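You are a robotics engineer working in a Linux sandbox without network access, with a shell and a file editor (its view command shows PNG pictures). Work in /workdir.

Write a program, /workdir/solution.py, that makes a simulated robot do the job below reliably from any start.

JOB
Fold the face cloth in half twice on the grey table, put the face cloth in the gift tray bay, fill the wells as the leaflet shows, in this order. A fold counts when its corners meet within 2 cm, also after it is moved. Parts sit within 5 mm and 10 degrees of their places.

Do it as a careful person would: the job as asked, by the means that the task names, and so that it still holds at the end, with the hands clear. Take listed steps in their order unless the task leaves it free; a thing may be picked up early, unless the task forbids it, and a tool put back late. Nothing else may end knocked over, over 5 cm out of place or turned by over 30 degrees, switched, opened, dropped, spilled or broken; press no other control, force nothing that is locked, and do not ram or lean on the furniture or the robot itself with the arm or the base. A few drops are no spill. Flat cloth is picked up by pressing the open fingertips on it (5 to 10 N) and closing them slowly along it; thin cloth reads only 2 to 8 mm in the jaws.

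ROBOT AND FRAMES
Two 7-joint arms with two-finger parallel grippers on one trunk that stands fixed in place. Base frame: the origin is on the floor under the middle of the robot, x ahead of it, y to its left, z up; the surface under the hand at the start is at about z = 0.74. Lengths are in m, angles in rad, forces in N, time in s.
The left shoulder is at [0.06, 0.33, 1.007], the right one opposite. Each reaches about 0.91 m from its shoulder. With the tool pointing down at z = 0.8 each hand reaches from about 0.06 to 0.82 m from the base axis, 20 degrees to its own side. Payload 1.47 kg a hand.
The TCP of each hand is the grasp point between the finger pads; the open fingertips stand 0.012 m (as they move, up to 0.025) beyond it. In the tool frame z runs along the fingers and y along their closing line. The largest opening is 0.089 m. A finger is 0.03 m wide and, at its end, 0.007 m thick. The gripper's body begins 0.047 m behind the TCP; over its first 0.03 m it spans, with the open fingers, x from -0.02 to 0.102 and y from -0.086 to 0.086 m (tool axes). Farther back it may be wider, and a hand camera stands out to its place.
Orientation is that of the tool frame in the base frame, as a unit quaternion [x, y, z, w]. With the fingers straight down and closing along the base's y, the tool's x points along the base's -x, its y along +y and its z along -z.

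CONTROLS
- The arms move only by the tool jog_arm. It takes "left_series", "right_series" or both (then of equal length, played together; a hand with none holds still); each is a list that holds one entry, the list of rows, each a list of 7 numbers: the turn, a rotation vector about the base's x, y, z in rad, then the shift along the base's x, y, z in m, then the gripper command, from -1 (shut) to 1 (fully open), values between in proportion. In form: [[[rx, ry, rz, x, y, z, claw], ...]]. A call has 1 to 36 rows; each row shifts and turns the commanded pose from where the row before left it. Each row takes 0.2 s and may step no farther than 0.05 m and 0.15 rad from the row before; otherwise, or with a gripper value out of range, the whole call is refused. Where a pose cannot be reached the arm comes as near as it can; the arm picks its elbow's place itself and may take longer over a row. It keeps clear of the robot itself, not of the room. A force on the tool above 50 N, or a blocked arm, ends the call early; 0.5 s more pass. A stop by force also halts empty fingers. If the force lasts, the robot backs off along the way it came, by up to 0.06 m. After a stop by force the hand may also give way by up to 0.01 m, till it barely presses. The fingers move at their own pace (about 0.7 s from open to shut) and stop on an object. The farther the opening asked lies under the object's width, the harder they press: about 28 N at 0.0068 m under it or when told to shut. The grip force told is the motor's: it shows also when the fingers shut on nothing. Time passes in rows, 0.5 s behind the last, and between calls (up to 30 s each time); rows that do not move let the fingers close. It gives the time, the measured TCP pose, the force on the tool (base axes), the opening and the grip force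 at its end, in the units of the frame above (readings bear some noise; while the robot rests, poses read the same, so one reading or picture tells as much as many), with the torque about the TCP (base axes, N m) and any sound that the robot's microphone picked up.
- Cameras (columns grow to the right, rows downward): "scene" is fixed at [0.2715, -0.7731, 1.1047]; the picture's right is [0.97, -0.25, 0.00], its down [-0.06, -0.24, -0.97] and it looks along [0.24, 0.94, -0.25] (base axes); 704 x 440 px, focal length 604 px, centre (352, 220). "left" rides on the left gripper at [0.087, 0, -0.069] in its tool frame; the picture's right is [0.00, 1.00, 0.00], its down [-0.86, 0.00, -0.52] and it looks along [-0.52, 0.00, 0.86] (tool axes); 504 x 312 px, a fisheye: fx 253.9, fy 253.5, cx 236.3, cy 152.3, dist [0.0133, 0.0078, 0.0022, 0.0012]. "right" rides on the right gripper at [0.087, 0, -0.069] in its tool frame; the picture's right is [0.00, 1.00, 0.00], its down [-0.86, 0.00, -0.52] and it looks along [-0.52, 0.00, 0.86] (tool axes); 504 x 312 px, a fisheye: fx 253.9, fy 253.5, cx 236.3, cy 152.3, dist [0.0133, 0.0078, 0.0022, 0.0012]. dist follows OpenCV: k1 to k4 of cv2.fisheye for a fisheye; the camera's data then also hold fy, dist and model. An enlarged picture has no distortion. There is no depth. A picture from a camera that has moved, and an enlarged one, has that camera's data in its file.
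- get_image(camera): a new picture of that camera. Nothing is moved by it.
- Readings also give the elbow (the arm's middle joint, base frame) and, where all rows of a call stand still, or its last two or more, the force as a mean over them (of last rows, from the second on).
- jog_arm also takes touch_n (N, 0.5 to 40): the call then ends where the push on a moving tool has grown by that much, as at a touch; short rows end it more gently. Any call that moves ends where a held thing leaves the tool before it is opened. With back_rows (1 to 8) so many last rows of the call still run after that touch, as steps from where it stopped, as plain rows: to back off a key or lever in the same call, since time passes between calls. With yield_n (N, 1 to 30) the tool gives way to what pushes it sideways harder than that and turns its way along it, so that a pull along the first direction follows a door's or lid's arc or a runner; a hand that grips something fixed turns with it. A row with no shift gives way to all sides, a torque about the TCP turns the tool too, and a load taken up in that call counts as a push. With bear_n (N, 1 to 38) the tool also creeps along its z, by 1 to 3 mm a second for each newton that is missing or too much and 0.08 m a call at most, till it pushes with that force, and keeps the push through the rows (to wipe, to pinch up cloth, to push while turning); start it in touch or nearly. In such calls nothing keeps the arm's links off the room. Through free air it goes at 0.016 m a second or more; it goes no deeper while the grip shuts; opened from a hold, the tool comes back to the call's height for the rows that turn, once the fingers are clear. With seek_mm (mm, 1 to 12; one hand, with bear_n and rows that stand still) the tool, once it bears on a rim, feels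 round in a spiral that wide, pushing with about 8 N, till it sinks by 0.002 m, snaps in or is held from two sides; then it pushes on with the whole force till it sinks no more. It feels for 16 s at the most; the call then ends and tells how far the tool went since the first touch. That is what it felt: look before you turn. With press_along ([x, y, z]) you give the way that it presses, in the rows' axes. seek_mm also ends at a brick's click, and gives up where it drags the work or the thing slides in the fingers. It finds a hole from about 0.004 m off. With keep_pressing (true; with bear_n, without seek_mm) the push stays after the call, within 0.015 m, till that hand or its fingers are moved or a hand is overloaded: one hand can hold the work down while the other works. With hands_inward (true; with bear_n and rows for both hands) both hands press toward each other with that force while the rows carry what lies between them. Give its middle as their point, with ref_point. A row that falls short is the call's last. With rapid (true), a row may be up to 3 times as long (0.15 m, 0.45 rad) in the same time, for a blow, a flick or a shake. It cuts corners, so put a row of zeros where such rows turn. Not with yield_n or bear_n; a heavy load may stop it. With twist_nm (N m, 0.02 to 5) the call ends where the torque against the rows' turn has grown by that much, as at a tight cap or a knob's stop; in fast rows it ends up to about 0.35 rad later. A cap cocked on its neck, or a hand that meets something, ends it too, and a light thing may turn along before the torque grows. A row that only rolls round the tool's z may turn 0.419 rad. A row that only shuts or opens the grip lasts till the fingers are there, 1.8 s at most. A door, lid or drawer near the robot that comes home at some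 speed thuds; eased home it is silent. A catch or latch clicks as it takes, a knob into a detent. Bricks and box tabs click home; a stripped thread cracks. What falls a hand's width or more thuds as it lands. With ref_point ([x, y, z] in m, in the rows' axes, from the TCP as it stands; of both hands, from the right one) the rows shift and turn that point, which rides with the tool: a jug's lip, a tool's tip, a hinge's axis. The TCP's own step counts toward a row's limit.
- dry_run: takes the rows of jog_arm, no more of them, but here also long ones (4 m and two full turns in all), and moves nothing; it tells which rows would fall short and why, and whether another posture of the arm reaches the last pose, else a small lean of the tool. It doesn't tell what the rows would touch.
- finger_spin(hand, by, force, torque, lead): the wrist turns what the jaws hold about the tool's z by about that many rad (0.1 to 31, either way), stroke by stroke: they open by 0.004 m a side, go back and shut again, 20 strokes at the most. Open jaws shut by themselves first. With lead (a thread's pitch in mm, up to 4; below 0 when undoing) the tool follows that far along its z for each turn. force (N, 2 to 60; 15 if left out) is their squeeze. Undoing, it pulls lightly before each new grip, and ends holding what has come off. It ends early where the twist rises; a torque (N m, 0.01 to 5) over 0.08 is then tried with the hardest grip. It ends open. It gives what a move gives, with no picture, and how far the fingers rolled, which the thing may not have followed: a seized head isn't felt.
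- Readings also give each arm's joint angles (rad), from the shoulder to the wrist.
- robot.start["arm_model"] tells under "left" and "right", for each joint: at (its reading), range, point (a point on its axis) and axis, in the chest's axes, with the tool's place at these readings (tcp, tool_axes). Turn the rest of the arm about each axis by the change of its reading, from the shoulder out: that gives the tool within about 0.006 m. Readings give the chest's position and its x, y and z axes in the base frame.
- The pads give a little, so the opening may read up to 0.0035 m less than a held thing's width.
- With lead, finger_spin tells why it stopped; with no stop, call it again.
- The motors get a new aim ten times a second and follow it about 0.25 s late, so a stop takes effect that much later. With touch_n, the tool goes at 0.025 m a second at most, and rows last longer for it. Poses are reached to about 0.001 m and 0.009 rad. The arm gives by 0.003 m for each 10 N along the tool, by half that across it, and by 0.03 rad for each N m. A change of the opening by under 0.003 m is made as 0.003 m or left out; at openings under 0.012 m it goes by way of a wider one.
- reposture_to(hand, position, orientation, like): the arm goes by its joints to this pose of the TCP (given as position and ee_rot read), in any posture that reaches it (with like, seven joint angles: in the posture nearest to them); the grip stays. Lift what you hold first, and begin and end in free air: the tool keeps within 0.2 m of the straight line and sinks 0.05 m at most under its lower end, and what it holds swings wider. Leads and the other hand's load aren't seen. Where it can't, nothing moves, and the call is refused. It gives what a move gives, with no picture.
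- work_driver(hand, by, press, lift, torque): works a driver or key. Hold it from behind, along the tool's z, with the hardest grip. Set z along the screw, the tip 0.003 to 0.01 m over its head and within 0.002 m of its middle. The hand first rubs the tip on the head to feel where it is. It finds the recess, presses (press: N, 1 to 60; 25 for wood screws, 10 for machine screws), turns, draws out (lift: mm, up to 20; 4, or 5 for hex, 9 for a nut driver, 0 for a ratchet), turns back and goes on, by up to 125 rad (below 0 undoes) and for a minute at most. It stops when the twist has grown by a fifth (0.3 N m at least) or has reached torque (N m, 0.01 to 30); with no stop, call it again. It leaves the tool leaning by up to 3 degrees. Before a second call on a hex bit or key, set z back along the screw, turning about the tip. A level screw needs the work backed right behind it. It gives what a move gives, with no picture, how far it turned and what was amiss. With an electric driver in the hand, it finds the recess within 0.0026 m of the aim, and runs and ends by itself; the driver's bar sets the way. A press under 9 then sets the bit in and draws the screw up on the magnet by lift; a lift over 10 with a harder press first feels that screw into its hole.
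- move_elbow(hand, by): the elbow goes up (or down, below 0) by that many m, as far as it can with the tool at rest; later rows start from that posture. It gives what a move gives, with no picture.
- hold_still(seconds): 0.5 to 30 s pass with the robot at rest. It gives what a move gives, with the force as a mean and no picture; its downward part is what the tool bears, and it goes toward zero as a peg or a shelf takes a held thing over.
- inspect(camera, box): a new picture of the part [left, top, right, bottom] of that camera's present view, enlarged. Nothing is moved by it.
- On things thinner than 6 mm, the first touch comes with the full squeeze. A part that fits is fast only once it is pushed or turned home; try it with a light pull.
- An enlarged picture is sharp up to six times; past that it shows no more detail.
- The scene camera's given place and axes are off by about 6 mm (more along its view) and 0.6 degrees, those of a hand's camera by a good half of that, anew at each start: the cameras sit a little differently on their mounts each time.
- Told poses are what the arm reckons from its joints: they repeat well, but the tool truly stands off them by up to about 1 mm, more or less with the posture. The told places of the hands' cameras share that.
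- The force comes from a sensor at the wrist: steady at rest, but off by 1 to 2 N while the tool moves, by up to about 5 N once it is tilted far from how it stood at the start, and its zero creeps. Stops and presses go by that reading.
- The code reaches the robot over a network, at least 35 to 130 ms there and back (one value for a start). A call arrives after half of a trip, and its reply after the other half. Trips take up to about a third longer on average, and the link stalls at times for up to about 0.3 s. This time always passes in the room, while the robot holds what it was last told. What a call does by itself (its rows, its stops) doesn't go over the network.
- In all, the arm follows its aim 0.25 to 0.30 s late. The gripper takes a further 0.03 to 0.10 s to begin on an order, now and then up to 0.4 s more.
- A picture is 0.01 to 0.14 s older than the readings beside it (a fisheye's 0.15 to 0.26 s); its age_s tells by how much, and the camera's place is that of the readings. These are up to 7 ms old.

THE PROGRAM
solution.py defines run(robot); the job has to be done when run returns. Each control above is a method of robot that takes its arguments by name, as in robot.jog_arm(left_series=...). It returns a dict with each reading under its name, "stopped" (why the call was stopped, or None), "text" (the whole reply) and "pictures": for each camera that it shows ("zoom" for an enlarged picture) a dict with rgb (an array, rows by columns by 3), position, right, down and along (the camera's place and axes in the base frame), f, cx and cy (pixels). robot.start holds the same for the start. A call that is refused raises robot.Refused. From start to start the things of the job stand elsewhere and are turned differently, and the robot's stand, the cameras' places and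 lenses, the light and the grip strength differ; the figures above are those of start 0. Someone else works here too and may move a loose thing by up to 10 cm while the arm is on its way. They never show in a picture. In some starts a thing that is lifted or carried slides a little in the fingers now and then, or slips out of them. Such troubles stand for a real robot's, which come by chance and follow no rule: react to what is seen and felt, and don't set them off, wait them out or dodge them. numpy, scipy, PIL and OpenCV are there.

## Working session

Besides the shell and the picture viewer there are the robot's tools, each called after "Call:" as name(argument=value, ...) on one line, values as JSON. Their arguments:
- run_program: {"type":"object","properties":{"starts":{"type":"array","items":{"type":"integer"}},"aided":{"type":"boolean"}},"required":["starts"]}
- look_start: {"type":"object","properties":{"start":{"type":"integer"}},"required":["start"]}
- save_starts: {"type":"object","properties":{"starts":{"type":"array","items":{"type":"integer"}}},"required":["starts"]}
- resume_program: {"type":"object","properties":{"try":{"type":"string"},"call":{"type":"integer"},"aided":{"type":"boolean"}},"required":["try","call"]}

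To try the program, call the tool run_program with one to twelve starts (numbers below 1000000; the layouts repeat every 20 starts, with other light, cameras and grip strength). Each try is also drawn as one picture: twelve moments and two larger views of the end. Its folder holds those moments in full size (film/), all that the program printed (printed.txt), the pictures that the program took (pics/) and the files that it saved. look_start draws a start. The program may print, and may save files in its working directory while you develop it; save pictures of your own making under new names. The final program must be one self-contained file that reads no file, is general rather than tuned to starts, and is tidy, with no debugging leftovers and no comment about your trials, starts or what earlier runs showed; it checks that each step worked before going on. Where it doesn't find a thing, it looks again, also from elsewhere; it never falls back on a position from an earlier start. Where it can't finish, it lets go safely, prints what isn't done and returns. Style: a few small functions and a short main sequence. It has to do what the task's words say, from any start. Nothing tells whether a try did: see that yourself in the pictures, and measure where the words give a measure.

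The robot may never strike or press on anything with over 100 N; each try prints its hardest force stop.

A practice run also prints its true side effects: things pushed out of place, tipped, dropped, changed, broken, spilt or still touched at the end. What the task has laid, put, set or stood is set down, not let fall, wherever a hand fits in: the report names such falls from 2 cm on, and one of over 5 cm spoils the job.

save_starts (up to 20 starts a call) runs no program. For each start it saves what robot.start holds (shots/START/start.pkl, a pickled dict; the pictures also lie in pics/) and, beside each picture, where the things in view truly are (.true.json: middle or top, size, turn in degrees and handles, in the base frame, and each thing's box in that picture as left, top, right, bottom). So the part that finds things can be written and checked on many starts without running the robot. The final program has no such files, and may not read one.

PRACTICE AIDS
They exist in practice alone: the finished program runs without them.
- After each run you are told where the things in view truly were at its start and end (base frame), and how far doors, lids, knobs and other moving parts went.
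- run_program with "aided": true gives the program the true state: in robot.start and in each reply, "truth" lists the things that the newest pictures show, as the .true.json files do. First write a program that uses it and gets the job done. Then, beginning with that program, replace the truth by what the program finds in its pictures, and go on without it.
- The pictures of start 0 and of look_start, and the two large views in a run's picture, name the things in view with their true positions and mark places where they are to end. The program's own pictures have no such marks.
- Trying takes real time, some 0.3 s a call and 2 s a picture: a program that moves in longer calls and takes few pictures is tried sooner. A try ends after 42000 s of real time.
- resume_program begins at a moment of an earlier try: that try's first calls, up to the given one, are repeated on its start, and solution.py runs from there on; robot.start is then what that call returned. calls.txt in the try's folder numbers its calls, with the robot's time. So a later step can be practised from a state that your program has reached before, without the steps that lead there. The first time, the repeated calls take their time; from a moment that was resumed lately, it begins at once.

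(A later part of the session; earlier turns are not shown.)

Call:
run_program(starts=[224,225,226,227,228,229,230,231,232,233,234,254])

```text
start 224: the program ran to its end; ended at 474 s after 327 calls; force stops 0; side effects: none; picture: runs/036_start224/film.png
truly, at the start (base frame, m): face cloth middle [0.51, 0.184, 0.76], its own corners [[0.526, 0.257, 0.743], [0.454, 0.194, 0.743], [0.486, 0.043, 0.743], [0.612, 0.244, 0.744]], 36% lying open; grey table top [0.659, 0.161, 0.74], turned -90.0 degrees; gift tray bay top [0.576, -0.059, 0.744], turned -90.0 degrees; yellow guest soap middle [0.304, 0.12, 0.752], turned 173.0 degrees; orange guest soap middle [0.34, -0.091, 0.752], turned 80.0 degrees; red guest soap middle [0.394, -0.003, 0.752], turned 126.0 degrees; purple guest soap middle [0.425, -0.269, 0.752], turned 109.0 degrees; blue guest soap middle [0.35, -0.251, 0.752], turned -59.0 degrees; green guest soap middle [0.406, -0.13, 0.752], turned -99.0 degrees; bath oil vial middle [0.4, -0.071, 0.774], turned -99.0 degrees; bath oil vial middle [0.326, -0.311, 0.774], turned 28.0 degrees; lip balm stick middle [0.397, -0.183, 0.772], turned 25.0 degrees; lip balm stick middle [0.355, -0.148, 0.772], turned -122.0 degrees; lip balm stick middle [0.45, -0.201, 0.772], turned -94.0 degrees; yellow soap strip middle [0.549, -0.386, 0.747], turned -1.0 degrees; gift tray middle [0.576, -0.137, 0.752], turned -90.0 degrees
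truly, at the end (base frame, m): face cloth middle [0.578, -0.059, 0.757], its own corners [[0.642, -0.005, 0.748], [0.637, 0.009, 0.765], [0.64, 0.017, 0.759], [0.638, 0.006, 0.754]], 26% lying open; grey table top [0.659, 0.161, 0.74], turned -90.0 degrees; gift tray bay top [0.577, -0.059, 0.744], turned -90.0 degrees; yellow guest soap middle [0.639, -0.181, 0.756], turned 177.0 degrees; orange guest soap middle [0.579, -0.182, 0.756], turned 30.0 degrees; red guest soap middle [0.518, -0.181, 0.756], turned -179.0 degrees; purple guest soap middle [0.639, -0.238, 0.756], turned 89.0 degrees; blue guest soap middle [0.579, -0.236, 0.756], turned -89.0 degrees; green guest soap middle [0.519, -0.238, 0.756], turned -150.0 degrees; bath oil vial middle [0.611, -0.285, 0.778], turned -100.0 degrees; bath oil vial middle [0.653, -0.284, 0.778], turned 27.0 degrees; lip balm stick middle [0.539, -0.286, 0.776], turned 25.0 degrees; lip balm stick middle [0.502, -0.287, 0.776], turned -123.0 degrees; lip balm stick middle [0.575, -0.286, 0.776], turned -94.0 degrees; purple soap strip middle [0.549, -0.43, 0.747], turned 0.0 degrees; yellow soap strip middle [0.549, -0.386, 0.747], turned -1.0 degrees

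start 225: the program ran to its end; ended at 474 s after 323 calls; force stops 0; side effects: none; picture: runs/036_start225/film.png
truly, at the start (base frame, m): face cloth middle [0.66, 0.334, 0.76], its own corners [[0.676, 0.407, 0.743], [0.604, 0.344, 0.743], [0.636, 0.193, 0.743], [0.762, 0.394, 0.744]], 36% lying open; grey table top [0.809, 0.311, 0.74], turned -90.0 degrees; gift tray bay top [0.726, 0.091, 0.744], turned -90.0 degrees; yellow guest soap middle [0.448, 0.199, 0.752], turned -61.0 degrees; orange guest soap middle [0.483, 0.058, 0.752], turned 109.0 degrees; red guest soap middle [0.527, 0.186, 0.752], turned 51.0 degrees; purple guest soap middle [0.5, -0.133, 0.752], turned 105.0 degrees; blue guest soap middle [0.58, 0.029, 0.752], turned -26.0 degrees; green guest soap middle [0.569, -0.047, 0.752], turned -19.0 degrees; bath oil vial middle [0.53, 0.118, 0.774], turned -94.0 degrees; bath oil vial middle [0.505, -0.079, 0.774], turned -17.0 degrees; lip balm stick middle [0.487, 0.116, 0.772], turned -113.0 degrees; lip balm stick middle [0.557, -0.124, 0.772], turned 95.0 degrees; lip balm stick middle [0.505, -0.008, 0.772], turned 20.0 degrees; yellow soap strip middle [0.699, -0.236, 0.747], turned -1.0 degrees; purple soap strip middle [0.699, -0.279, 0.747], turned 0.0 degrees
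truly, at the end (base frame, m): face cloth middle [0.728, 0.093, 0.757], its own corners [[0.791, 0.158, 0.748], [0.792, 0.154, 0.767], [0.785, 0.168, 0.762], [0.784, 0.165, 0.756]], 26% lying open; grey table top [0.809, 0.311, 0.74], turned -90.0 degrees; gift tray bay top [0.729, 0.091, 0.744], turned -90.0 degrees; yellow guest soap middle [0.79, -0.031, 0.756], turned -61.0 degrees; orange guest soap middle [0.731, -0.031, 0.756], turned 29.0 degrees; red guest soap middle [0.671, -0.031, 0.756], turned 2.0 degrees; purple guest soap middle [0.791, -0.086, 0.756], turned 56.0 degrees; blue guest soap middle [0.732, -0.087, 0.756], turned -31.0 degrees; green guest soap middle [0.672, -0.087, 0.756], turned -35.0 degrees; bath oil vial middle [0.765, -0.134, 0.778], turned -95.0 degrees; bath oil vial middle [0.806, -0.135, 0.778], turned -17.0 degrees; lip balm stick middle [0.656, -0.136, 0.776], turned -112.0 degrees; lip balm stick middle [0.727, -0.137, 0.776], turned 95.0 degrees; lip balm stick middle [0.692, -0.135, 0.776], turned 21.0 degrees; blue soap strip middle [0.699, -0.41, 0.747], turned 0.0 degrees; red soap strip middle [0.699, -0.453, 0.747], turned 1.0 degrees

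start 226: the program ran to its end; ended at 2625 s after 2196 calls; force stops 5, the hardest at 50 N; side effects: gt balm2 on the floor; picture: runs/036_start226/film.png
truly, at the start (base frame, m): face cloth middle [0.66, 0.334, 0.76], its own corners [[0.676, 0.407, 0.743], [0.604, 0.344, 0.743], [0.636, 0.192, 0.743], [0.762, 0.394, 0.744]], 36% lying open; grey table top [0.809, 0.311, 0.74], turned -90.0 degrees; gift tray bay top [0.726, 0.09, 0.744], turned -90.0 degrees; yellow guest soap middle [0.476, 0.134, 0.752], turned 97.0 degrees; orange guest soap middle [0.54, 0.046, 0.752], turned -81.0 degrees; red guest soap middle [0.571, 0.127, 0.752], turned -24.0 degrees; purple guest soap middle [0.586, -0.137, 0.752], turned -163.0 degrees; blue guest soap middle [0.459, -0.031, 0.752], turned 6.0 degrees; green guest soap middle [0.557, -0.02, 0.752], turned -103.0 degrees; bath oil vial middle [0.53, -0.085, 0.774], turned 2.0 degrees; bath oil vial middle [0.457, -0.142, 0.774], turned 156.0 degrees; lip balm stick middle [0.555, 0.197, 0.772], turned 36.0 degrees; lip balm stick middle [0.511, -0.165, 0.772], turned -50.0 degrees; lip balm stick middle [0.462, 0.083, 0.772], turned -50.0 degrees; yellow soap strip middle [0.699, -0.236, 0.747], turned -1.0 degrees; purple soap strip middle [0.699, -0.28, 0.747], turned 0.0 degrees
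truly, at the end (base frame, m): face cloth middle [0.52, 0.427, 0.756], its own corners [[0.498, 0.509, 0.743], [0.459, 0.418, 0.743], [0.544, 0.28, 0.743], [0.615, 0.521, 0.746]], 42% lying open; grey table top [0.809, 0.311, 0.74], turned -90.0 degrees; gift tray bay top [0.719, 0.109, 0.744], turned -90.0 degrees; yellow guest soap middle [0.78, -0.012, 0.756], turned 32.0 degrees; orange guest soap middle [0.72, -0.013, 0.756], turned -92.0 degrees; red guest soap middle [0.659, -0.012, 0.756], turned -28.0 degrees; purple guest soap middle [0.78, -0.068, 0.756], turned -171.0 degrees; blue guest soap middle [0.72, -0.068, 0.756], turned 0.0 degrees; green guest soap middle [0.659, -0.068, 0.756], turned -124.0 degrees; bath oil vial middle [0.793, -0.116, 0.778], turned 2.0 degrees; bath oil vial middle [0.753, -0.117, 0.778], turned 155.0 degrees; lip balm stick middle [0.678, -0.117, 0.776], turned 117.0 degrees; lip balm stick middle [0.715, -0.116, 0.776], turned -64.0 degrees; lip balm stick middle [0.306, 0.056, 0.009], turned 127.0 degrees; blue soap strip middle [0.699, -0.41, 0.747], turned 0.0 degrees; red soap strip middle [0.699, -0.454, 0.747], turned 1.0 degrees
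cloth_into_bay: a hand was stopped on its way: stopped in row 3 (right hand): the arm was blocked; the commanded pose is now the measured one
cloth_into_bay: a hand was stopped on its way: stopped in row 5 (right hand): the force on the tool passed its limit at 50 N (the readings are from after the stop); the commanded pose is now the measured one
Not done: the face cloth does not lie folded in the bay.
tidy_up: a hand was stopped on its way: stopped in row 13 (right hand): the force on the tool passed its limit at 50 N (the readings are from after the stop); the commanded pose is now the measured one
tidy_up: a hand was stopped on its way: stopped in row 13 (right hand): the force on the tool passed its limit at 50 N (the readings are from after the stop); the commanded pose is now the measured one
tidy_up: a hand was stopped on its way: stopped in row 13 (right hand): the force on the tool passed its limit at 50 N (the readings are from after the stop); the commanded pose is now the measured one
tidy_up: a hand was stopped on its way: stopped in row 13 (right hand): the force on the tool passed its limit at 50 N (the readings are from after the stop); the commanded pose is now the measured one
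Not done: a well lacks its part (balm).

start 227: the program ran to its end; ended at 581 s after 379 calls; force stops 0; side effects: none; picture: runs/036_start227/film.png
truly, at the start (base frame, m): face cloth middle [0.56, 0.284, 0.76], its own corners [[0.576, 0.357, 0.743], [0.504, 0.294, 0.743], [0.536, 0.143, 0.743], [0.662, 0.344, 0.744]], 36% lying open; grey table top [0.709, 0.261, 0.74], turned -90.0 degrees; gift tray bay top [0.626, 0.041, 0.744], turned -90.0 degrees; yellow guest soap middle [0.475, 0.143, 0.752], turned -92.0 degrees; orange guest soap middle [0.374, -0.003, 0.752], turned -148.0 degrees; red guest soap middle [0.407, 0.144, 0.752], turned 48.0 degrees; purple guest soap middle [0.473, -0.158, 0.752], turned 107.0 degrees; blue guest soap middle [0.41, -0.125, 0.752], turned 88.0 degrees; green guest soap middle [0.479, 0.007, 0.752], turned 90.0 degrees; bath oil vial middle [0.424, 0.071, 0.774], turned -85.0 degrees; bath oil vial middle [0.365, -0.183, 0.774], turned 40.0 degrees; lip balm stick middle [0.459, -0.042, 0.772], turned 154.0 degrees; lip balm stick middle [0.43, 0.016, 0.772], turned -109.0 degrees; lip balm stick middle [0.4, -0.076, 0.772], turned 54.0 degrees; gift tray middle [0.626, -0.037, 0.752], turned -90.0 degrees; yellow soap strip middle [0.599, -0.286, 0.747], turned -1.0 degrees
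truly, at the end (base frame, m): face cloth middle [0.628, 0.044, 0.757], its own corners [[0.69, 0.106, 0.748], [0.685, 0.108, 0.767], [0.69, 0.121, 0.764], [0.688, 0.114, 0.756]], 27% lying open; grey table top [0.709, 0.261, 0.74], turned -90.0 degrees; gift tray bay top [0.627, 0.04, 0.744], turned -90.0 degrees; yellow guest soap middle [0.688, -0.082, 0.756], turned -92.0 degrees; orange guest soap middle [0.628, -0.082, 0.756], turned -118.0 degrees; red guest soap middle [0.568, -0.081, 0.756], turned 89.0 degrees; purple guest soap middle [0.688, -0.137, 0.756], turned 122.0 degrees; blue guest soap middle [0.626, -0.136, 0.756], turned 27.0 degrees; green guest soap middle [0.569, -0.137, 0.756], turned 60.0 degrees; bath oil vial middle [0.661, -0.185, 0.778], turned -44.0 degrees; bath oil vial middle [0.702, -0.186, 0.778], turned 40.0 degrees; lip balm stick middle [0.623, -0.187, 0.776], turned 154.0 degrees; lip balm stick middle [0.552, -0.187, 0.776], turned -109.0 degrees; lip balm stick middle [0.588, -0.186, 0.776], turned 54.0 degrees; orange soap strip middle [0.599, -0.417, 0.747], turned -1.0 degrees; blue soap strip middle [0.599, -0.46, 0.747], turned 0.0 degrees

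start 228: the program ran to its end; ended at 512 s after 333 calls; force stops 0; side effects: none; picture: runs/036_start228/film.png
truly, at the start (base frame, m): face cloth middle [0.61, 0.234, 0.76], its own corners [[0.626, 0.307, 0.743], [0.554, 0.244, 0.743], [0.586, 0.093, 0.743], [0.712, 0.294, 0.744]], 36% lying open; grey table top [0.759, 0.211, 0.74], turned -90.0 degrees; gift tray bay top [0.676, -0.009, 0.744], turned -90.0 degrees; yellow guest soap middle [0.492, 0.019, 0.752], turned 163.0 degrees; orange guest soap middle [0.412, -0.001, 0.752], turned 79.0 degrees; red guest soap middle [0.521, 0.103, 0.752], turned 167.0 degrees; purple guest soap middle [0.441, -0.249, 0.752], turned -121.0 degrees; blue guest soap middle [0.433, -0.171, 0.752], turned -123.0 degrees; green guest soap middle [0.484, -0.107, 0.752], turned 81.0 degrees; bath oil vial middle [0.405, 0.172, 0.774], turned -11.0 degrees; bath oil vial middle [0.512, -0.037, 0.774], turned -44.0 degrees; lip balm stick middle [0.521, -0.229, 0.772], turned -156.0 degrees; lip balm stick middle [0.533, -0.104, 0.772], turned 28.0 degrees; lip balm stick middle [0.427, -0.096, 0.772], turned 53.0 degrees; gift tray middle [0.676, -0.087, 0.752], turned -90.0 degrees; yellow soap strip middle [0.649, -0.336, 0.747], turned -1.0 degrees
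truly, at the end (base frame, m): face cloth middle [0.679, -0.001, 0.757], its own corners [[0.744, 0.065, 0.748], [0.744, 0.057, 0.768], [0.737, 0.072, 0.763], [0.735, 0.07, 0.757]], 27% lying open; grey table top [0.759, 0.211, 0.74], turned -90.0 degrees; gift tray bay top [0.676, -0.009, 0.744], turned -90.0 degrees; yellow guest soap middle [0.736, -0.131, 0.756], turned -152.0 degrees; orange guest soap middle [0.675, -0.131, 0.756], turned 29.0 degrees; red guest soap middle [0.616, -0.131, 0.756], turned -178.0 degrees; purple guest soap middle [0.738, -0.186, 0.756], turned -121.0 degrees; blue guest soap middle [0.676, -0.186, 0.756], turned -86.0 degrees; green guest soap middle [0.618, -0.186, 0.756], turned 62.0 degrees; bath oil vial middle [0.711, -0.235, 0.778], turned -10.0 degrees; bath oil vial middle [0.751, -0.236, 0.778], turned -44.0 degrees; lip balm stick middle [0.674, -0.235, 0.776], turned -156.0 degrees; lip balm stick middle [0.638, -0.236, 0.776], turned 28.0 degrees; lip balm stick middle [0.601, -0.236, 0.776], turned 54.0 degrees; green soap strip middle [0.649, -0.423, 0.747], turned 1.0 degrees; orange soap strip middle [0.649, -0.466, 0.747], turned -1.0 degrees

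start 229: the program ran to its end; ended at 562 s after 369 calls; force stops 0; side effects: none; picture: runs/036_start229/film.png
truly, at the start (base frame, m): face cloth middle [0.56, 0.284, 0.76], its own corners [[0.576, 0.357, 0.743], [0.504, 0.294, 0.743], [0.536, 0.143, 0.743], [0.662, 0.344, 0.744]], 36% lying open; grey table top [0.709, 0.261, 0.74], turned -90.0 degrees; gift tray bay top [0.626, 0.041, 0.744], turned -90.0 degrees; yellow guest soap middle [0.485, 0.047, 0.752], turned 71.0 degrees; orange guest soap middle [0.379, -0.011, 0.752], turned -50.0 degrees; red guest soap middle [0.346, 0.123, 0.752], turned 153.0 degrees; purple guest soap middle [0.48, -0.149, 0.752], turned -2.0 degrees; blue guest soap middle [0.412, -0.16, 0.752], turned 104.0 degrees; green guest soap middle [0.423, -0.085, 0.752], turned -86.0 degrees; bath oil vial middle [0.419, 0.132, 0.774], turned 90.0 degrees; bath oil vial middle [0.351, -0.117, 0.774], turned -85.0 degrees; lip balm stick middle [0.486, 0.152, 0.772], turned -148.0 degrees; lip balm stick middle [0.472, 0.104, 0.772], turned -137.0 degrees; lip balm stick middle [0.478, -0.075, 0.772], turned 31.0 degrees; gift tray middle [0.626, -0.037, 0.752], turned -90.0 degrees; yellow soap strip middle [0.599, -0.286, 0.747], turned -1.0 degrees
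truly, at the end (base frame, m): face cloth middle [0.624, 0.04, 0.757], its own corners [[0.688, 0.095, 0.748], [0.684, 0.106, 0.765], [0.69, 0.115, 0.76], [0.687, 0.103, 0.753]], 26% lying open; grey table top [0.709, 0.261, 0.74], turned -90.0 degrees; gift tray bay top [0.626, 0.041, 0.744], turned -90.0 degrees; yellow guest soap middle [0.686, -0.081, 0.756], turned 97.0 degrees; orange guest soap middle [0.626, -0.081, 0.756], turned -120.0 degrees; red guest soap middle [0.565, -0.083, 0.756], turned 153.0 degrees; purple guest soap middle [0.685, -0.137, 0.756], turned 27.0 degrees; blue guest soap middle [0.625, -0.136, 0.756], turned 118.0 degrees; green guest soap middle [0.566, -0.137, 0.756], turned -86.0 degrees; bath oil vial middle [0.66, -0.185, 0.778], turned 89.0 degrees; bath oil vial middle [0.699, -0.187, 0.778], turned -86.0 degrees; lip balm stick middle [0.586, -0.186, 0.776], turned 177.0 degrees; lip balm stick middle [0.55, -0.185, 0.776], turned -137.0 degrees; lip balm stick middle [0.623, -0.185, 0.776], turned 31.0 degrees; orange soap strip middle [0.599, -0.417, 0.747], turned -1.0 degrees; blue soap strip middle [0.599, -0.46, 0.747], turned 0.0 degrees

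start 230: the program ran to its end; ended at 519 s after 337 calls; force stops 0; side effects: none; picture: runs/036_start230/film.png
truly, at the start (base frame, m): face cloth middle [0.51, 0.234, 0.76], its own corners [[0.526, 0.307, 0.743], [0.454, 0.244, 0.743], [0.486, 0.093, 0.743], [0.612, 0.294, 0.744]], 36% lying open; grey table top [0.659, 0.211, 0.74], turned -90.0 degrees; gift tray bay top [0.576, -0.009, 0.744], turned -90.0 degrees; yellow guest soap middle [0.422, 0.025, 0.752], turned 76.0 degrees; orange guest soap middle [0.343, 0.006, 0.752], turned -145.0 degrees; red guest soap middle [0.357, 0.084, 0.752], turned 97.0 degrees; purple guest soap middle [0.422, -0.217, 0.752], turned -167.0 degrees; blue guest soap middle [0.359, -0.186, 0.752], turned 91.0 degrees; green guest soap middle [0.365, -0.107, 0.752], turned 85.0 degrees; bath oil vial middle [0.442, 0.105, 0.774], turned 73.0 degrees; bath oil vial middle [0.405, -0.052, 0.774], turned -52.0 degrees; lip balm stick middle [0.307, 0.151, 0.772], turned 24.0 degrees; lip balm stick middle [0.305, -0.262, 0.772], turned 177.0 degrees; lip balm stick middle [0.303, -0.137, 0.772], turned -89.0 degrees; gift tray middle [0.576, -0.087, 0.752], turned -90.0 degrees; yellow soap strip middle [0.549, -0.336, 0.747], turned -1.0 degrees
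truly, at the end (base frame, m): face cloth middle [0.574, -0.009, 0.757], its own corners [[0.639, 0.046, 0.748], [0.64, 0.056, 0.765], [0.64, 0.065, 0.757], [0.633, 0.055, 0.752]], 27% lying open; grey table top [0.659, 0.211, 0.74], turned -90.0 degrees; gift tray bay top [0.576, -0.009, 0.744], turned -90.0 degrees; yellow guest soap middle [0.635, -0.131, 0.756], turned 121.0 degrees; orange guest soap middle [0.576, -0.131, 0.756], turned -89.0 degrees; red guest soap middle [0.517, -0.131, 0.756], turned 92.0 degrees; purple guest soap middle [0.635, -0.186, 0.756], turned -151.0 degrees; blue guest soap middle [0.576, -0.187, 0.756], turned 91.0 degrees; green guest soap middle [0.517, -0.185, 0.756], turned 85.0 degrees; bath oil vial middle [0.609, -0.235, 0.778], turned 73.0 degrees; bath oil vial middle [0.65, -0.236, 0.778], turned -53.0 degrees; lip balm stick middle [0.572, -0.235, 0.776], turned 34.0 degrees; lip balm stick middle [0.537, -0.236, 0.776], turned 177.0 degrees; lip balm stick middle [0.501, -0.236, 0.776], turned -88.0 degrees; green soap strip middle [0.549, -0.423, 0.747], turned 1.0 degrees; orange soap strip middle [0.549, -0.467, 0.747], turned -1.0 degrees

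start 231: the program ran to its end; ended at 474 s after 325 calls; force stops 0; side effects: none; picture: runs/036_start231/film.png
truly, at the start (base frame, m): face cloth middle [0.56, 0.234, 0.76], its own corners [[0.576, 0.307, 0.743], [0.504, 0.244, 0.743], [0.536, 0.093, 0.743], [0.662, 0.294, 0.744]], 36% lying open; grey table top [0.709, 0.211, 0.74], turned -90.0 degrees; gift tray bay top [0.626, -0.009, 0.744], turned -90.0 degrees; yellow guest soap middle [0.476, -0.032, 0.752], turned 1.0 degrees; orange guest soap middle [0.385, 0.022, 0.752], turned 155.0 degrees; red guest soap middle [0.362, 0.19, 0.752], turned -159.0 degrees; purple guest soap middle [0.472, 0.07, 0.752], turned 50.0 degrees; blue guest soap middle [0.411, -0.241, 0.752], turned -146.0 degrees; green guest soap middle [0.41, -0.069, 0.752], turned -4.0 degrees; bath oil vial middle [0.474, -0.231, 0.774], turned -50.0 degrees; bath oil vial middle [0.38, -0.131, 0.774], turned 3.0 degrees; lip balm stick middle [0.484, -0.185, 0.772], turned 3.0 degrees; lip balm stick middle [0.369, -0.178, 0.772], turned 106.0 degrees; lip balm stick middle [0.411, -0.175, 0.772], turned 35.0 degrees; yellow soap strip middle [0.599, -0.336, 0.747], turned -1.0 degrees; purple soap strip middle [0.599, -0.38, 0.747], turned 0.0 degrees
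truly, at the end (base frame, m): face cloth middle [0.628, -0.011, 0.757], its own corners [[0.69, 0.044, 0.747], [0.685, 0.058, 0.764], [0.692, 0.066, 0.759], [0.69, 0.054, 0.75]], 26% lying open; grey table top [0.709, 0.211, 0.74], turned -90.0 degrees; gift tray bay top [0.627, -0.009, 0.744], turned -90.0 degrees; yellow guest soap middle [0.687, -0.132, 0.756], turned 1.0 degrees; orange guest soap middle [0.628, -0.131, 0.756], turned 150.0 degrees; red guest soap middle [0.568, -0.131, 0.756], turned -149.0 degrees; purple guest soap middle [0.688, -0.186, 0.756], turned 60.0 degrees; blue guest soap middle [0.629, -0.187, 0.756], turned -117.0 degrees; green guest soap middle [0.569, -0.186, 0.756], turned -29.0 degrees; bath oil vial middle [0.702, -0.236, 0.778], turned -91.0 degrees; bath oil vial middle [0.662, -0.237, 0.778], turned -38.0 degrees; lip balm stick middle [0.624, -0.236, 0.776], turned 2.0 degrees; lip balm stick middle [0.552, -0.237, 0.776], turned 106.0 degrees; lip balm stick middle [0.587, -0.236, 0.776], turned 35.0 degrees; green soap strip middle [0.599, -0.423, 0.747], turned 1.0 degrees; orange soap strip middle [0.599, -0.467, 0.747], turned -1.0 degrees

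start 232: the program ran to its end; ended at 534 s after 360 calls; force stops 0; side effects: none; picture: runs/036_start232/film.png
truly, at the start (base frame, m): face cloth middle [0.56, 0.234, 0.76], its own corners [[0.576, 0.307, 0.743], [0.504, 0.244, 0.743], [0.536, 0.093, 0.743], [0.662, 0.294, 0.744]], 36% lying open; grey table top [0.709, 0.211, 0.74], turned -90.0 degrees; gift tray bay top [0.626, -0.009, 0.744], turned -90.0 degrees; yellow guest soap middle [0.473, 0.093, 0.752], turned 48.0 degrees; orange guest soap middle [0.435, -0.038, 0.752], turned 85.0 degrees; red guest soap middle [0.399, 0.079, 0.752], turned 90.0 degrees; purple guest soap middle [0.446, 0.02, 0.752], turned 174.0 degrees; blue guest soap middle [0.392, -0.149, 0.752], turned -87.0 degrees; green guest soap middle [0.478, -0.152, 0.752], turned 115.0 degrees; bath oil vial middle [0.363, -0.008, 0.774], turned 147.0 degrees; bath oil vial middle [0.445, -0.232, 0.774], turned -108.0 degrees; lip balm stick middle [0.351, 0.077, 0.772], turned -33.0 degrees; lip balm stick middle [0.378, -0.235, 0.772], turned -155.0 degrees; lip balm stick middle [0.362, -0.101, 0.772], turned 166.0 degrees; gift tray middle [0.626, -0.087, 0.752], turned -90.0 degrees; yellow soap strip middle [0.599, -0.336, 0.747], turned -1.0 degrees
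truly, at the end (base frame, m): face cloth middle [0.627, -0.008, 0.757], its own corners [[0.689, 0.049, 0.748], [0.691, 0.058, 0.766], [0.69, 0.068, 0.759], [0.684, 0.059, 0.753]], 27% lying open; grey table top [0.709, 0.211, 0.74], turned -90.0 degrees; gift tray bay top [0.625, -0.009, 0.744], turned -90.0 degrees; yellow guest soap middle [0.685, -0.131, 0.756], turned 59.0 degrees; orange guest soap middle [0.624, -0.132, 0.756], turned 151.0 degrees; red guest soap middle [0.565, -0.132, 0.756], turned 90.0 degrees; purple guest soap middle [0.684, -0.188, 0.756], turned -179.0 degrees; blue guest soap middle [0.625, -0.186, 0.756], turned -63.0 degrees; green guest soap middle [0.563, -0.188, 0.756], turned 151.0 degrees; bath oil vial middle [0.658, -0.237, 0.778], turned 150.0 degrees; bath oil vial middle [0.698, -0.236, 0.778], turned -110.0 degrees; lip balm stick middle [0.62, -0.236, 0.776], turned -28.0 degrees; lip balm stick middle [0.583, -0.236, 0.776], turned -154.0 degrees; lip balm stick middle [0.548, -0.236, 0.776], turned 168.0 degrees; green soap strip middle [0.599, -0.423, 0.747], turned 1.0 degrees; orange soap strip middle [0.599, -0.467, 0.747], turned -1.0 degrees

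start 233: the program ran to its end; ended at 538 s after 356 calls; force stops 0; side effects: none; picture: runs/036_start233/film.png
truly, at the start (base frame, m): face cloth middle [0.56, 0.284, 0.76], its own corners [[0.576, 0.357, 0.743], [0.504, 0.294, 0.743], [0.536, 0.143, 0.743], [0.662, 0.344, 0.744]], 36% lying open; grey table top [0.709, 0.261, 0.74], turned -90.0 degrees; gift tray bay top [0.626, 0.041, 0.744], turned -90.0 degrees; yellow guest soap middle [0.483, 0.075, 0.752], turned 84.0 degrees; orange guest soap middle [0.363, 0.208, 0.752], turned -110.0 degrees; red guest soap middle [0.48, 0.154, 0.752], turned -177.0 degrees; purple guest soap middle [0.471, -0.188, 0.752], turned 85.0 degrees; blue guest soap middle [0.372, -0.054, 0.752], turned 46.0 degrees; green guest soap middle [0.439, -0.129, 0.752], turned -6.0 degrees; bath oil vial middle [0.416, 0.051, 0.774], turned 6.0 degrees; bath oil vial middle [0.491, -0.106, 0.774], turned -74.0 degrees; lip balm stick middle [0.498, -0.02, 0.772], turned -96.0 degrees; lip balm stick middle [0.365, 0.124, 0.772], turned -110.0 degrees; lip balm stick middle [0.383, -0.128, 0.772], turned -68.0 degrees; gift tray middle [0.626, -0.037, 0.752], turned -90.0 degrees; yellow soap strip middle [0.599, -0.286, 0.747], turned -1.0 degrees
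truly, at the end (base frame, m): face cloth middle [0.626, 0.043, 0.757], its own corners [[0.688, 0.098, 0.748], [0.684, 0.11, 0.764], [0.69, 0.119, 0.759], [0.689, 0.108, 0.753]], 27% lying open; grey table top [0.709, 0.261, 0.74], turned -90.0 degrees; gift tray bay top [0.626, 0.041, 0.744], turned -90.0 degrees; yellow guest soap middle [0.687, -0.081, 0.756], turned 83.0 degrees; orange guest soap middle [0.627, -0.081, 0.756], turned -119.0 degrees; red guest soap middle [0.567, -0.083, 0.756], turned -177.0 degrees; purple guest soap middle [0.687, -0.137, 0.756], turned 90.0 degrees; blue guest soap middle [0.626, -0.137, 0.756], turned 98.0 degrees; green guest soap middle [0.567, -0.138, 0.756], turned 7.0 degrees; bath oil vial middle [0.661, -0.186, 0.778], turned 7.0 degrees; bath oil vial middle [0.702, -0.185, 0.778], turned -75.0 degrees; lip balm stick middle [0.622, -0.185, 0.776], turned -96.0 degrees; lip balm stick middle [0.55, -0.186, 0.776], turned -110.0 degrees; lip balm stick middle [0.586, -0.187, 0.776], turned -68.0 degrees; orange soap strip middle [0.599, -0.417, 0.747], turned -1.0 degrees; blue soap strip middle [0.599, -0.46, 0.747], turned 0.0 degrees

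start 234: the program ran to its end; ended at 789 s after 542 calls; force stops 0; side effects: none; picture: runs/036_start234/film.png
truly, at the start (base frame, m): face cloth middle [0.553, 0.189, 0.772], its own corners [[0.578, 0.255, 0.743], [0.504, 0.194, 0.743], [0.539, 0.093, 0.743], [0.658, 0.201, 0.747]], 25% lying open; grey table top [0.709, 0.161, 0.74], turned -90.0 degrees; gift tray bay top [0.626, -0.059, 0.744], turned -90.0 degrees; yellow guest soap middle [0.476, -0.069, 0.752], turned 111.0 degrees; orange guest soap middle [0.39, -0.091, 0.752], turned 90.0 degrees; red guest soap middle [0.445, 0.015, 0.752], turned -143.0 degrees; purple guest soap middle [0.483, -0.287, 0.752], turned 118.0 degrees; blue guest soap middle [0.391, -0.21, 0.752], turned -103.0 degrees; green guest soap middle [0.451, -0.157, 0.752], turned 92.0 degrees; bath oil vial middle [0.366, -0.035, 0.774], turned -174.0 degrees; bath oil vial middle [0.407, -0.265, 0.774], turned -51.0 degrees; lip balm stick middle [0.393, 0.009, 0.772], turned 87.0 degrees; lip balm stick middle [0.466, -0.233, 0.772], turned -18.0 degrees; yellow soap strip middle [0.599, -0.386, 0.747], turned -1.0 degrees; gift tray middle [0.626, -0.137, 0.752], turned -90.0 degrees; purple soap strip middle [0.599, -0.43, 0.747], turned 0.0 degrees
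truly, at the end (base frame, m): face cloth middle [0.629, -0.057, 0.757], its own corners [[0.689, 0.008, 0.753], [0.689, 0.019, 0.762], [0.688, 0.01, 0.766], [0.695, -0.002, 0.748]], 27% lying open; grey table top [0.709, 0.161, 0.74], turned -90.0 degrees; gift tray bay top [0.627, -0.059, 0.744], turned -90.0 degrees; yellow guest soap middle [0.688, -0.181, 0.756], turned 92.0 degrees; orange guest soap middle [0.629, -0.181, 0.756], turned -6.0 degrees; red guest soap middle [0.569, -0.181, 0.756], turned -178.0 degrees; purple guest soap middle [0.688, -0.236, 0.756], turned 87.0 degrees; blue guest soap middle [0.628, -0.237, 0.756], turned -62.0 degrees; green guest soap middle [0.567, -0.237, 0.756], turned 93.0 degrees; bath oil vial middle [0.663, -0.284, 0.778], turned 170.0 degrees; bath oil vial middle [0.701, -0.285, 0.778], turned -30.0 degrees; lip balm stick middle [0.553, -0.286, 0.776], turned 88.0 degrees; lip balm stick middle [0.624, -0.286, 0.776], turned -161.0 degrees; lip balm stick middle [0.588, -0.286, 0.776], turned -18.0 degrees; purple soap strip middle [0.599, -0.43, 0.747], turned 0.0 degrees; green soap strip middle [0.599, -0.473, 0.747], turned 1.0 degrees

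start 254: the program ran to its end; ended at 832 s after 615 calls; force stops 0; side effects: none; picture: runs/036_start254/film.png
truly, at the start (base frame, m): face cloth middle [0.553, 0.189, 0.772], its own corners [[0.578, 0.255, 0.743], [0.504, 0.194, 0.743], [0.539, 0.093, 0.743], [0.658, 0.201, 0.747]], 25% lying open; grey table top [0.709, 0.161, 0.74], turned -90.0 degrees; gift tray bay top [0.626, -0.059, 0.744], turned -90.0 degrees; yellow guest soap middle [0.476, -0.069, 0.752], turned 111.0 degrees; orange guest soap middle [0.39, -0.091, 0.752], turned 90.0 degrees; red guest soap middle [0.445, 0.015, 0.752], turned -143.0 degrees; purple guest soap middle [0.483, -0.287, 0.752], turned 118.0 degrees; blue guest soap middle [0.391, -0.21, 0.752], turned -103.0 degrees; green guest soap middle [0.451, -0.157, 0.752], turned 92.0 degrees; bath oil vial middle [0.366, -0.035, 0.774], turned -174.0 degrees; bath oil vial middle [0.407, -0.265, 0.774], turned -51.0 degrees; lip balm stick middle [0.393, 0.009, 0.772], turned 87.0 degrees; lip balm stick middle [0.466, -0.233, 0.772], turned -18.0 degrees; yellow soap strip middle [0.599, -0.386, 0.747], turned -1.0 degrees; purple soap strip middle [0.599, -0.43, 0.747], turned 0.0 degrees; green soap strip middle [0.599, -0.473, 0.747], turned 1.0 degrees
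truly, at the end (base frame, m): face cloth middle [0.626, -0.055, 0.758], its own corners [[0.691, 0.006, 0.747], [0.692, 0.009, 0.767], [0.687, 0.021, 0.76], [0.682, 0.011, 0.753]], 26% lying open; grey table top [0.709, 0.161, 0.74], turned -90.0 degrees; gift tray bay top [0.627, -0.059, 0.744], turned -90.0 degrees; yellow guest soap middle [0.686, -0.181, 0.756], turned 121.0 degrees; orange guest soap middle [0.626, -0.182, 0.756], turned 120.0 degrees; red guest soap middle [0.568, -0.181, 0.756], turned -149.0 degrees; purple guest soap middle [0.688, -0.236, 0.756], turned 178.0 degrees; blue guest soap middle [0.627, -0.237, 0.756], turned -63.0 degrees; green guest soap middle [0.568, -0.236, 0.756], turned 122.0 degrees; bath oil vial middle [0.662, -0.284, 0.778], turned 176.0 degrees; bath oil vial middle [0.701, -0.285, 0.778], turned -51.0 degrees; lip balm stick middle [0.551, -0.287, 0.776], turned 57.0 degrees; lip balm stick middle [0.587, -0.286, 0.776], turned -153.0 degrees; lip balm stick middle [0.623, -0.286, 0.776], turned -18.0 degrees; purple soap strip middle [0.599, -0.43, 0.747], turned 0.0 degrees; green soap strip middle [0.599, -0.473, 0.747], turned 1.0 degrees
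```

```bash
cd /workdir; ls; ls runs | tail -30
```

```text
__pycache__
build.sh
calib013.pkl
dev.py
ed1.py
ed2.py
ed3.py
ed4.py
ed5.py
ed6.py
ed7.py
final_031.py
final_035.py
judge.py
lg.sh
lib.py
m2.py
mont.py
old_carry.txt
pics
pp.py
prog.py
runs
see.py
shots
sight.pkl
snaps.py
solution.py
src
src_021
src_022
src_023
src_024
src_026
src_028
src_030
src_031
src_032
start0
sub.py
t1.py
t10.py
t11.py
t12.py
t13.py
t14.py
t15.py
t16.py
t17.py
t18.py
t19.py
t2.py
t20.py
t21.py
t22.py
t23.py
t24.py
t25.py
t26.py
t27.py
t28.py
t29.py
t3.py
t30.py
t31.py
t32.py
t33.py
t4.py
t40.py
t41.py
t42.py
t43.py
t44.py
t45.py
t46.npy
t46.py
t47.py
t48.py
t5.py
t6.py
t7.py
t8.py
t8h.py
t9.py
tc.py
tops.py
tsee.py
v
views.py
viz.py
034_start15
034_start16
034_start18
034_start6
034_start7
034_start9
035_start211
035_start212
035_start213
035_start215
035_start216
035_start217
035_start218
035_start219
035_start220
035_start221
035_start222
035_start223
036_start224
036_start225
036_start226
036_start227
036_start228
036_start229
036_start230
036_start231
036_start232
036_start233
036_start234
036_start254
```

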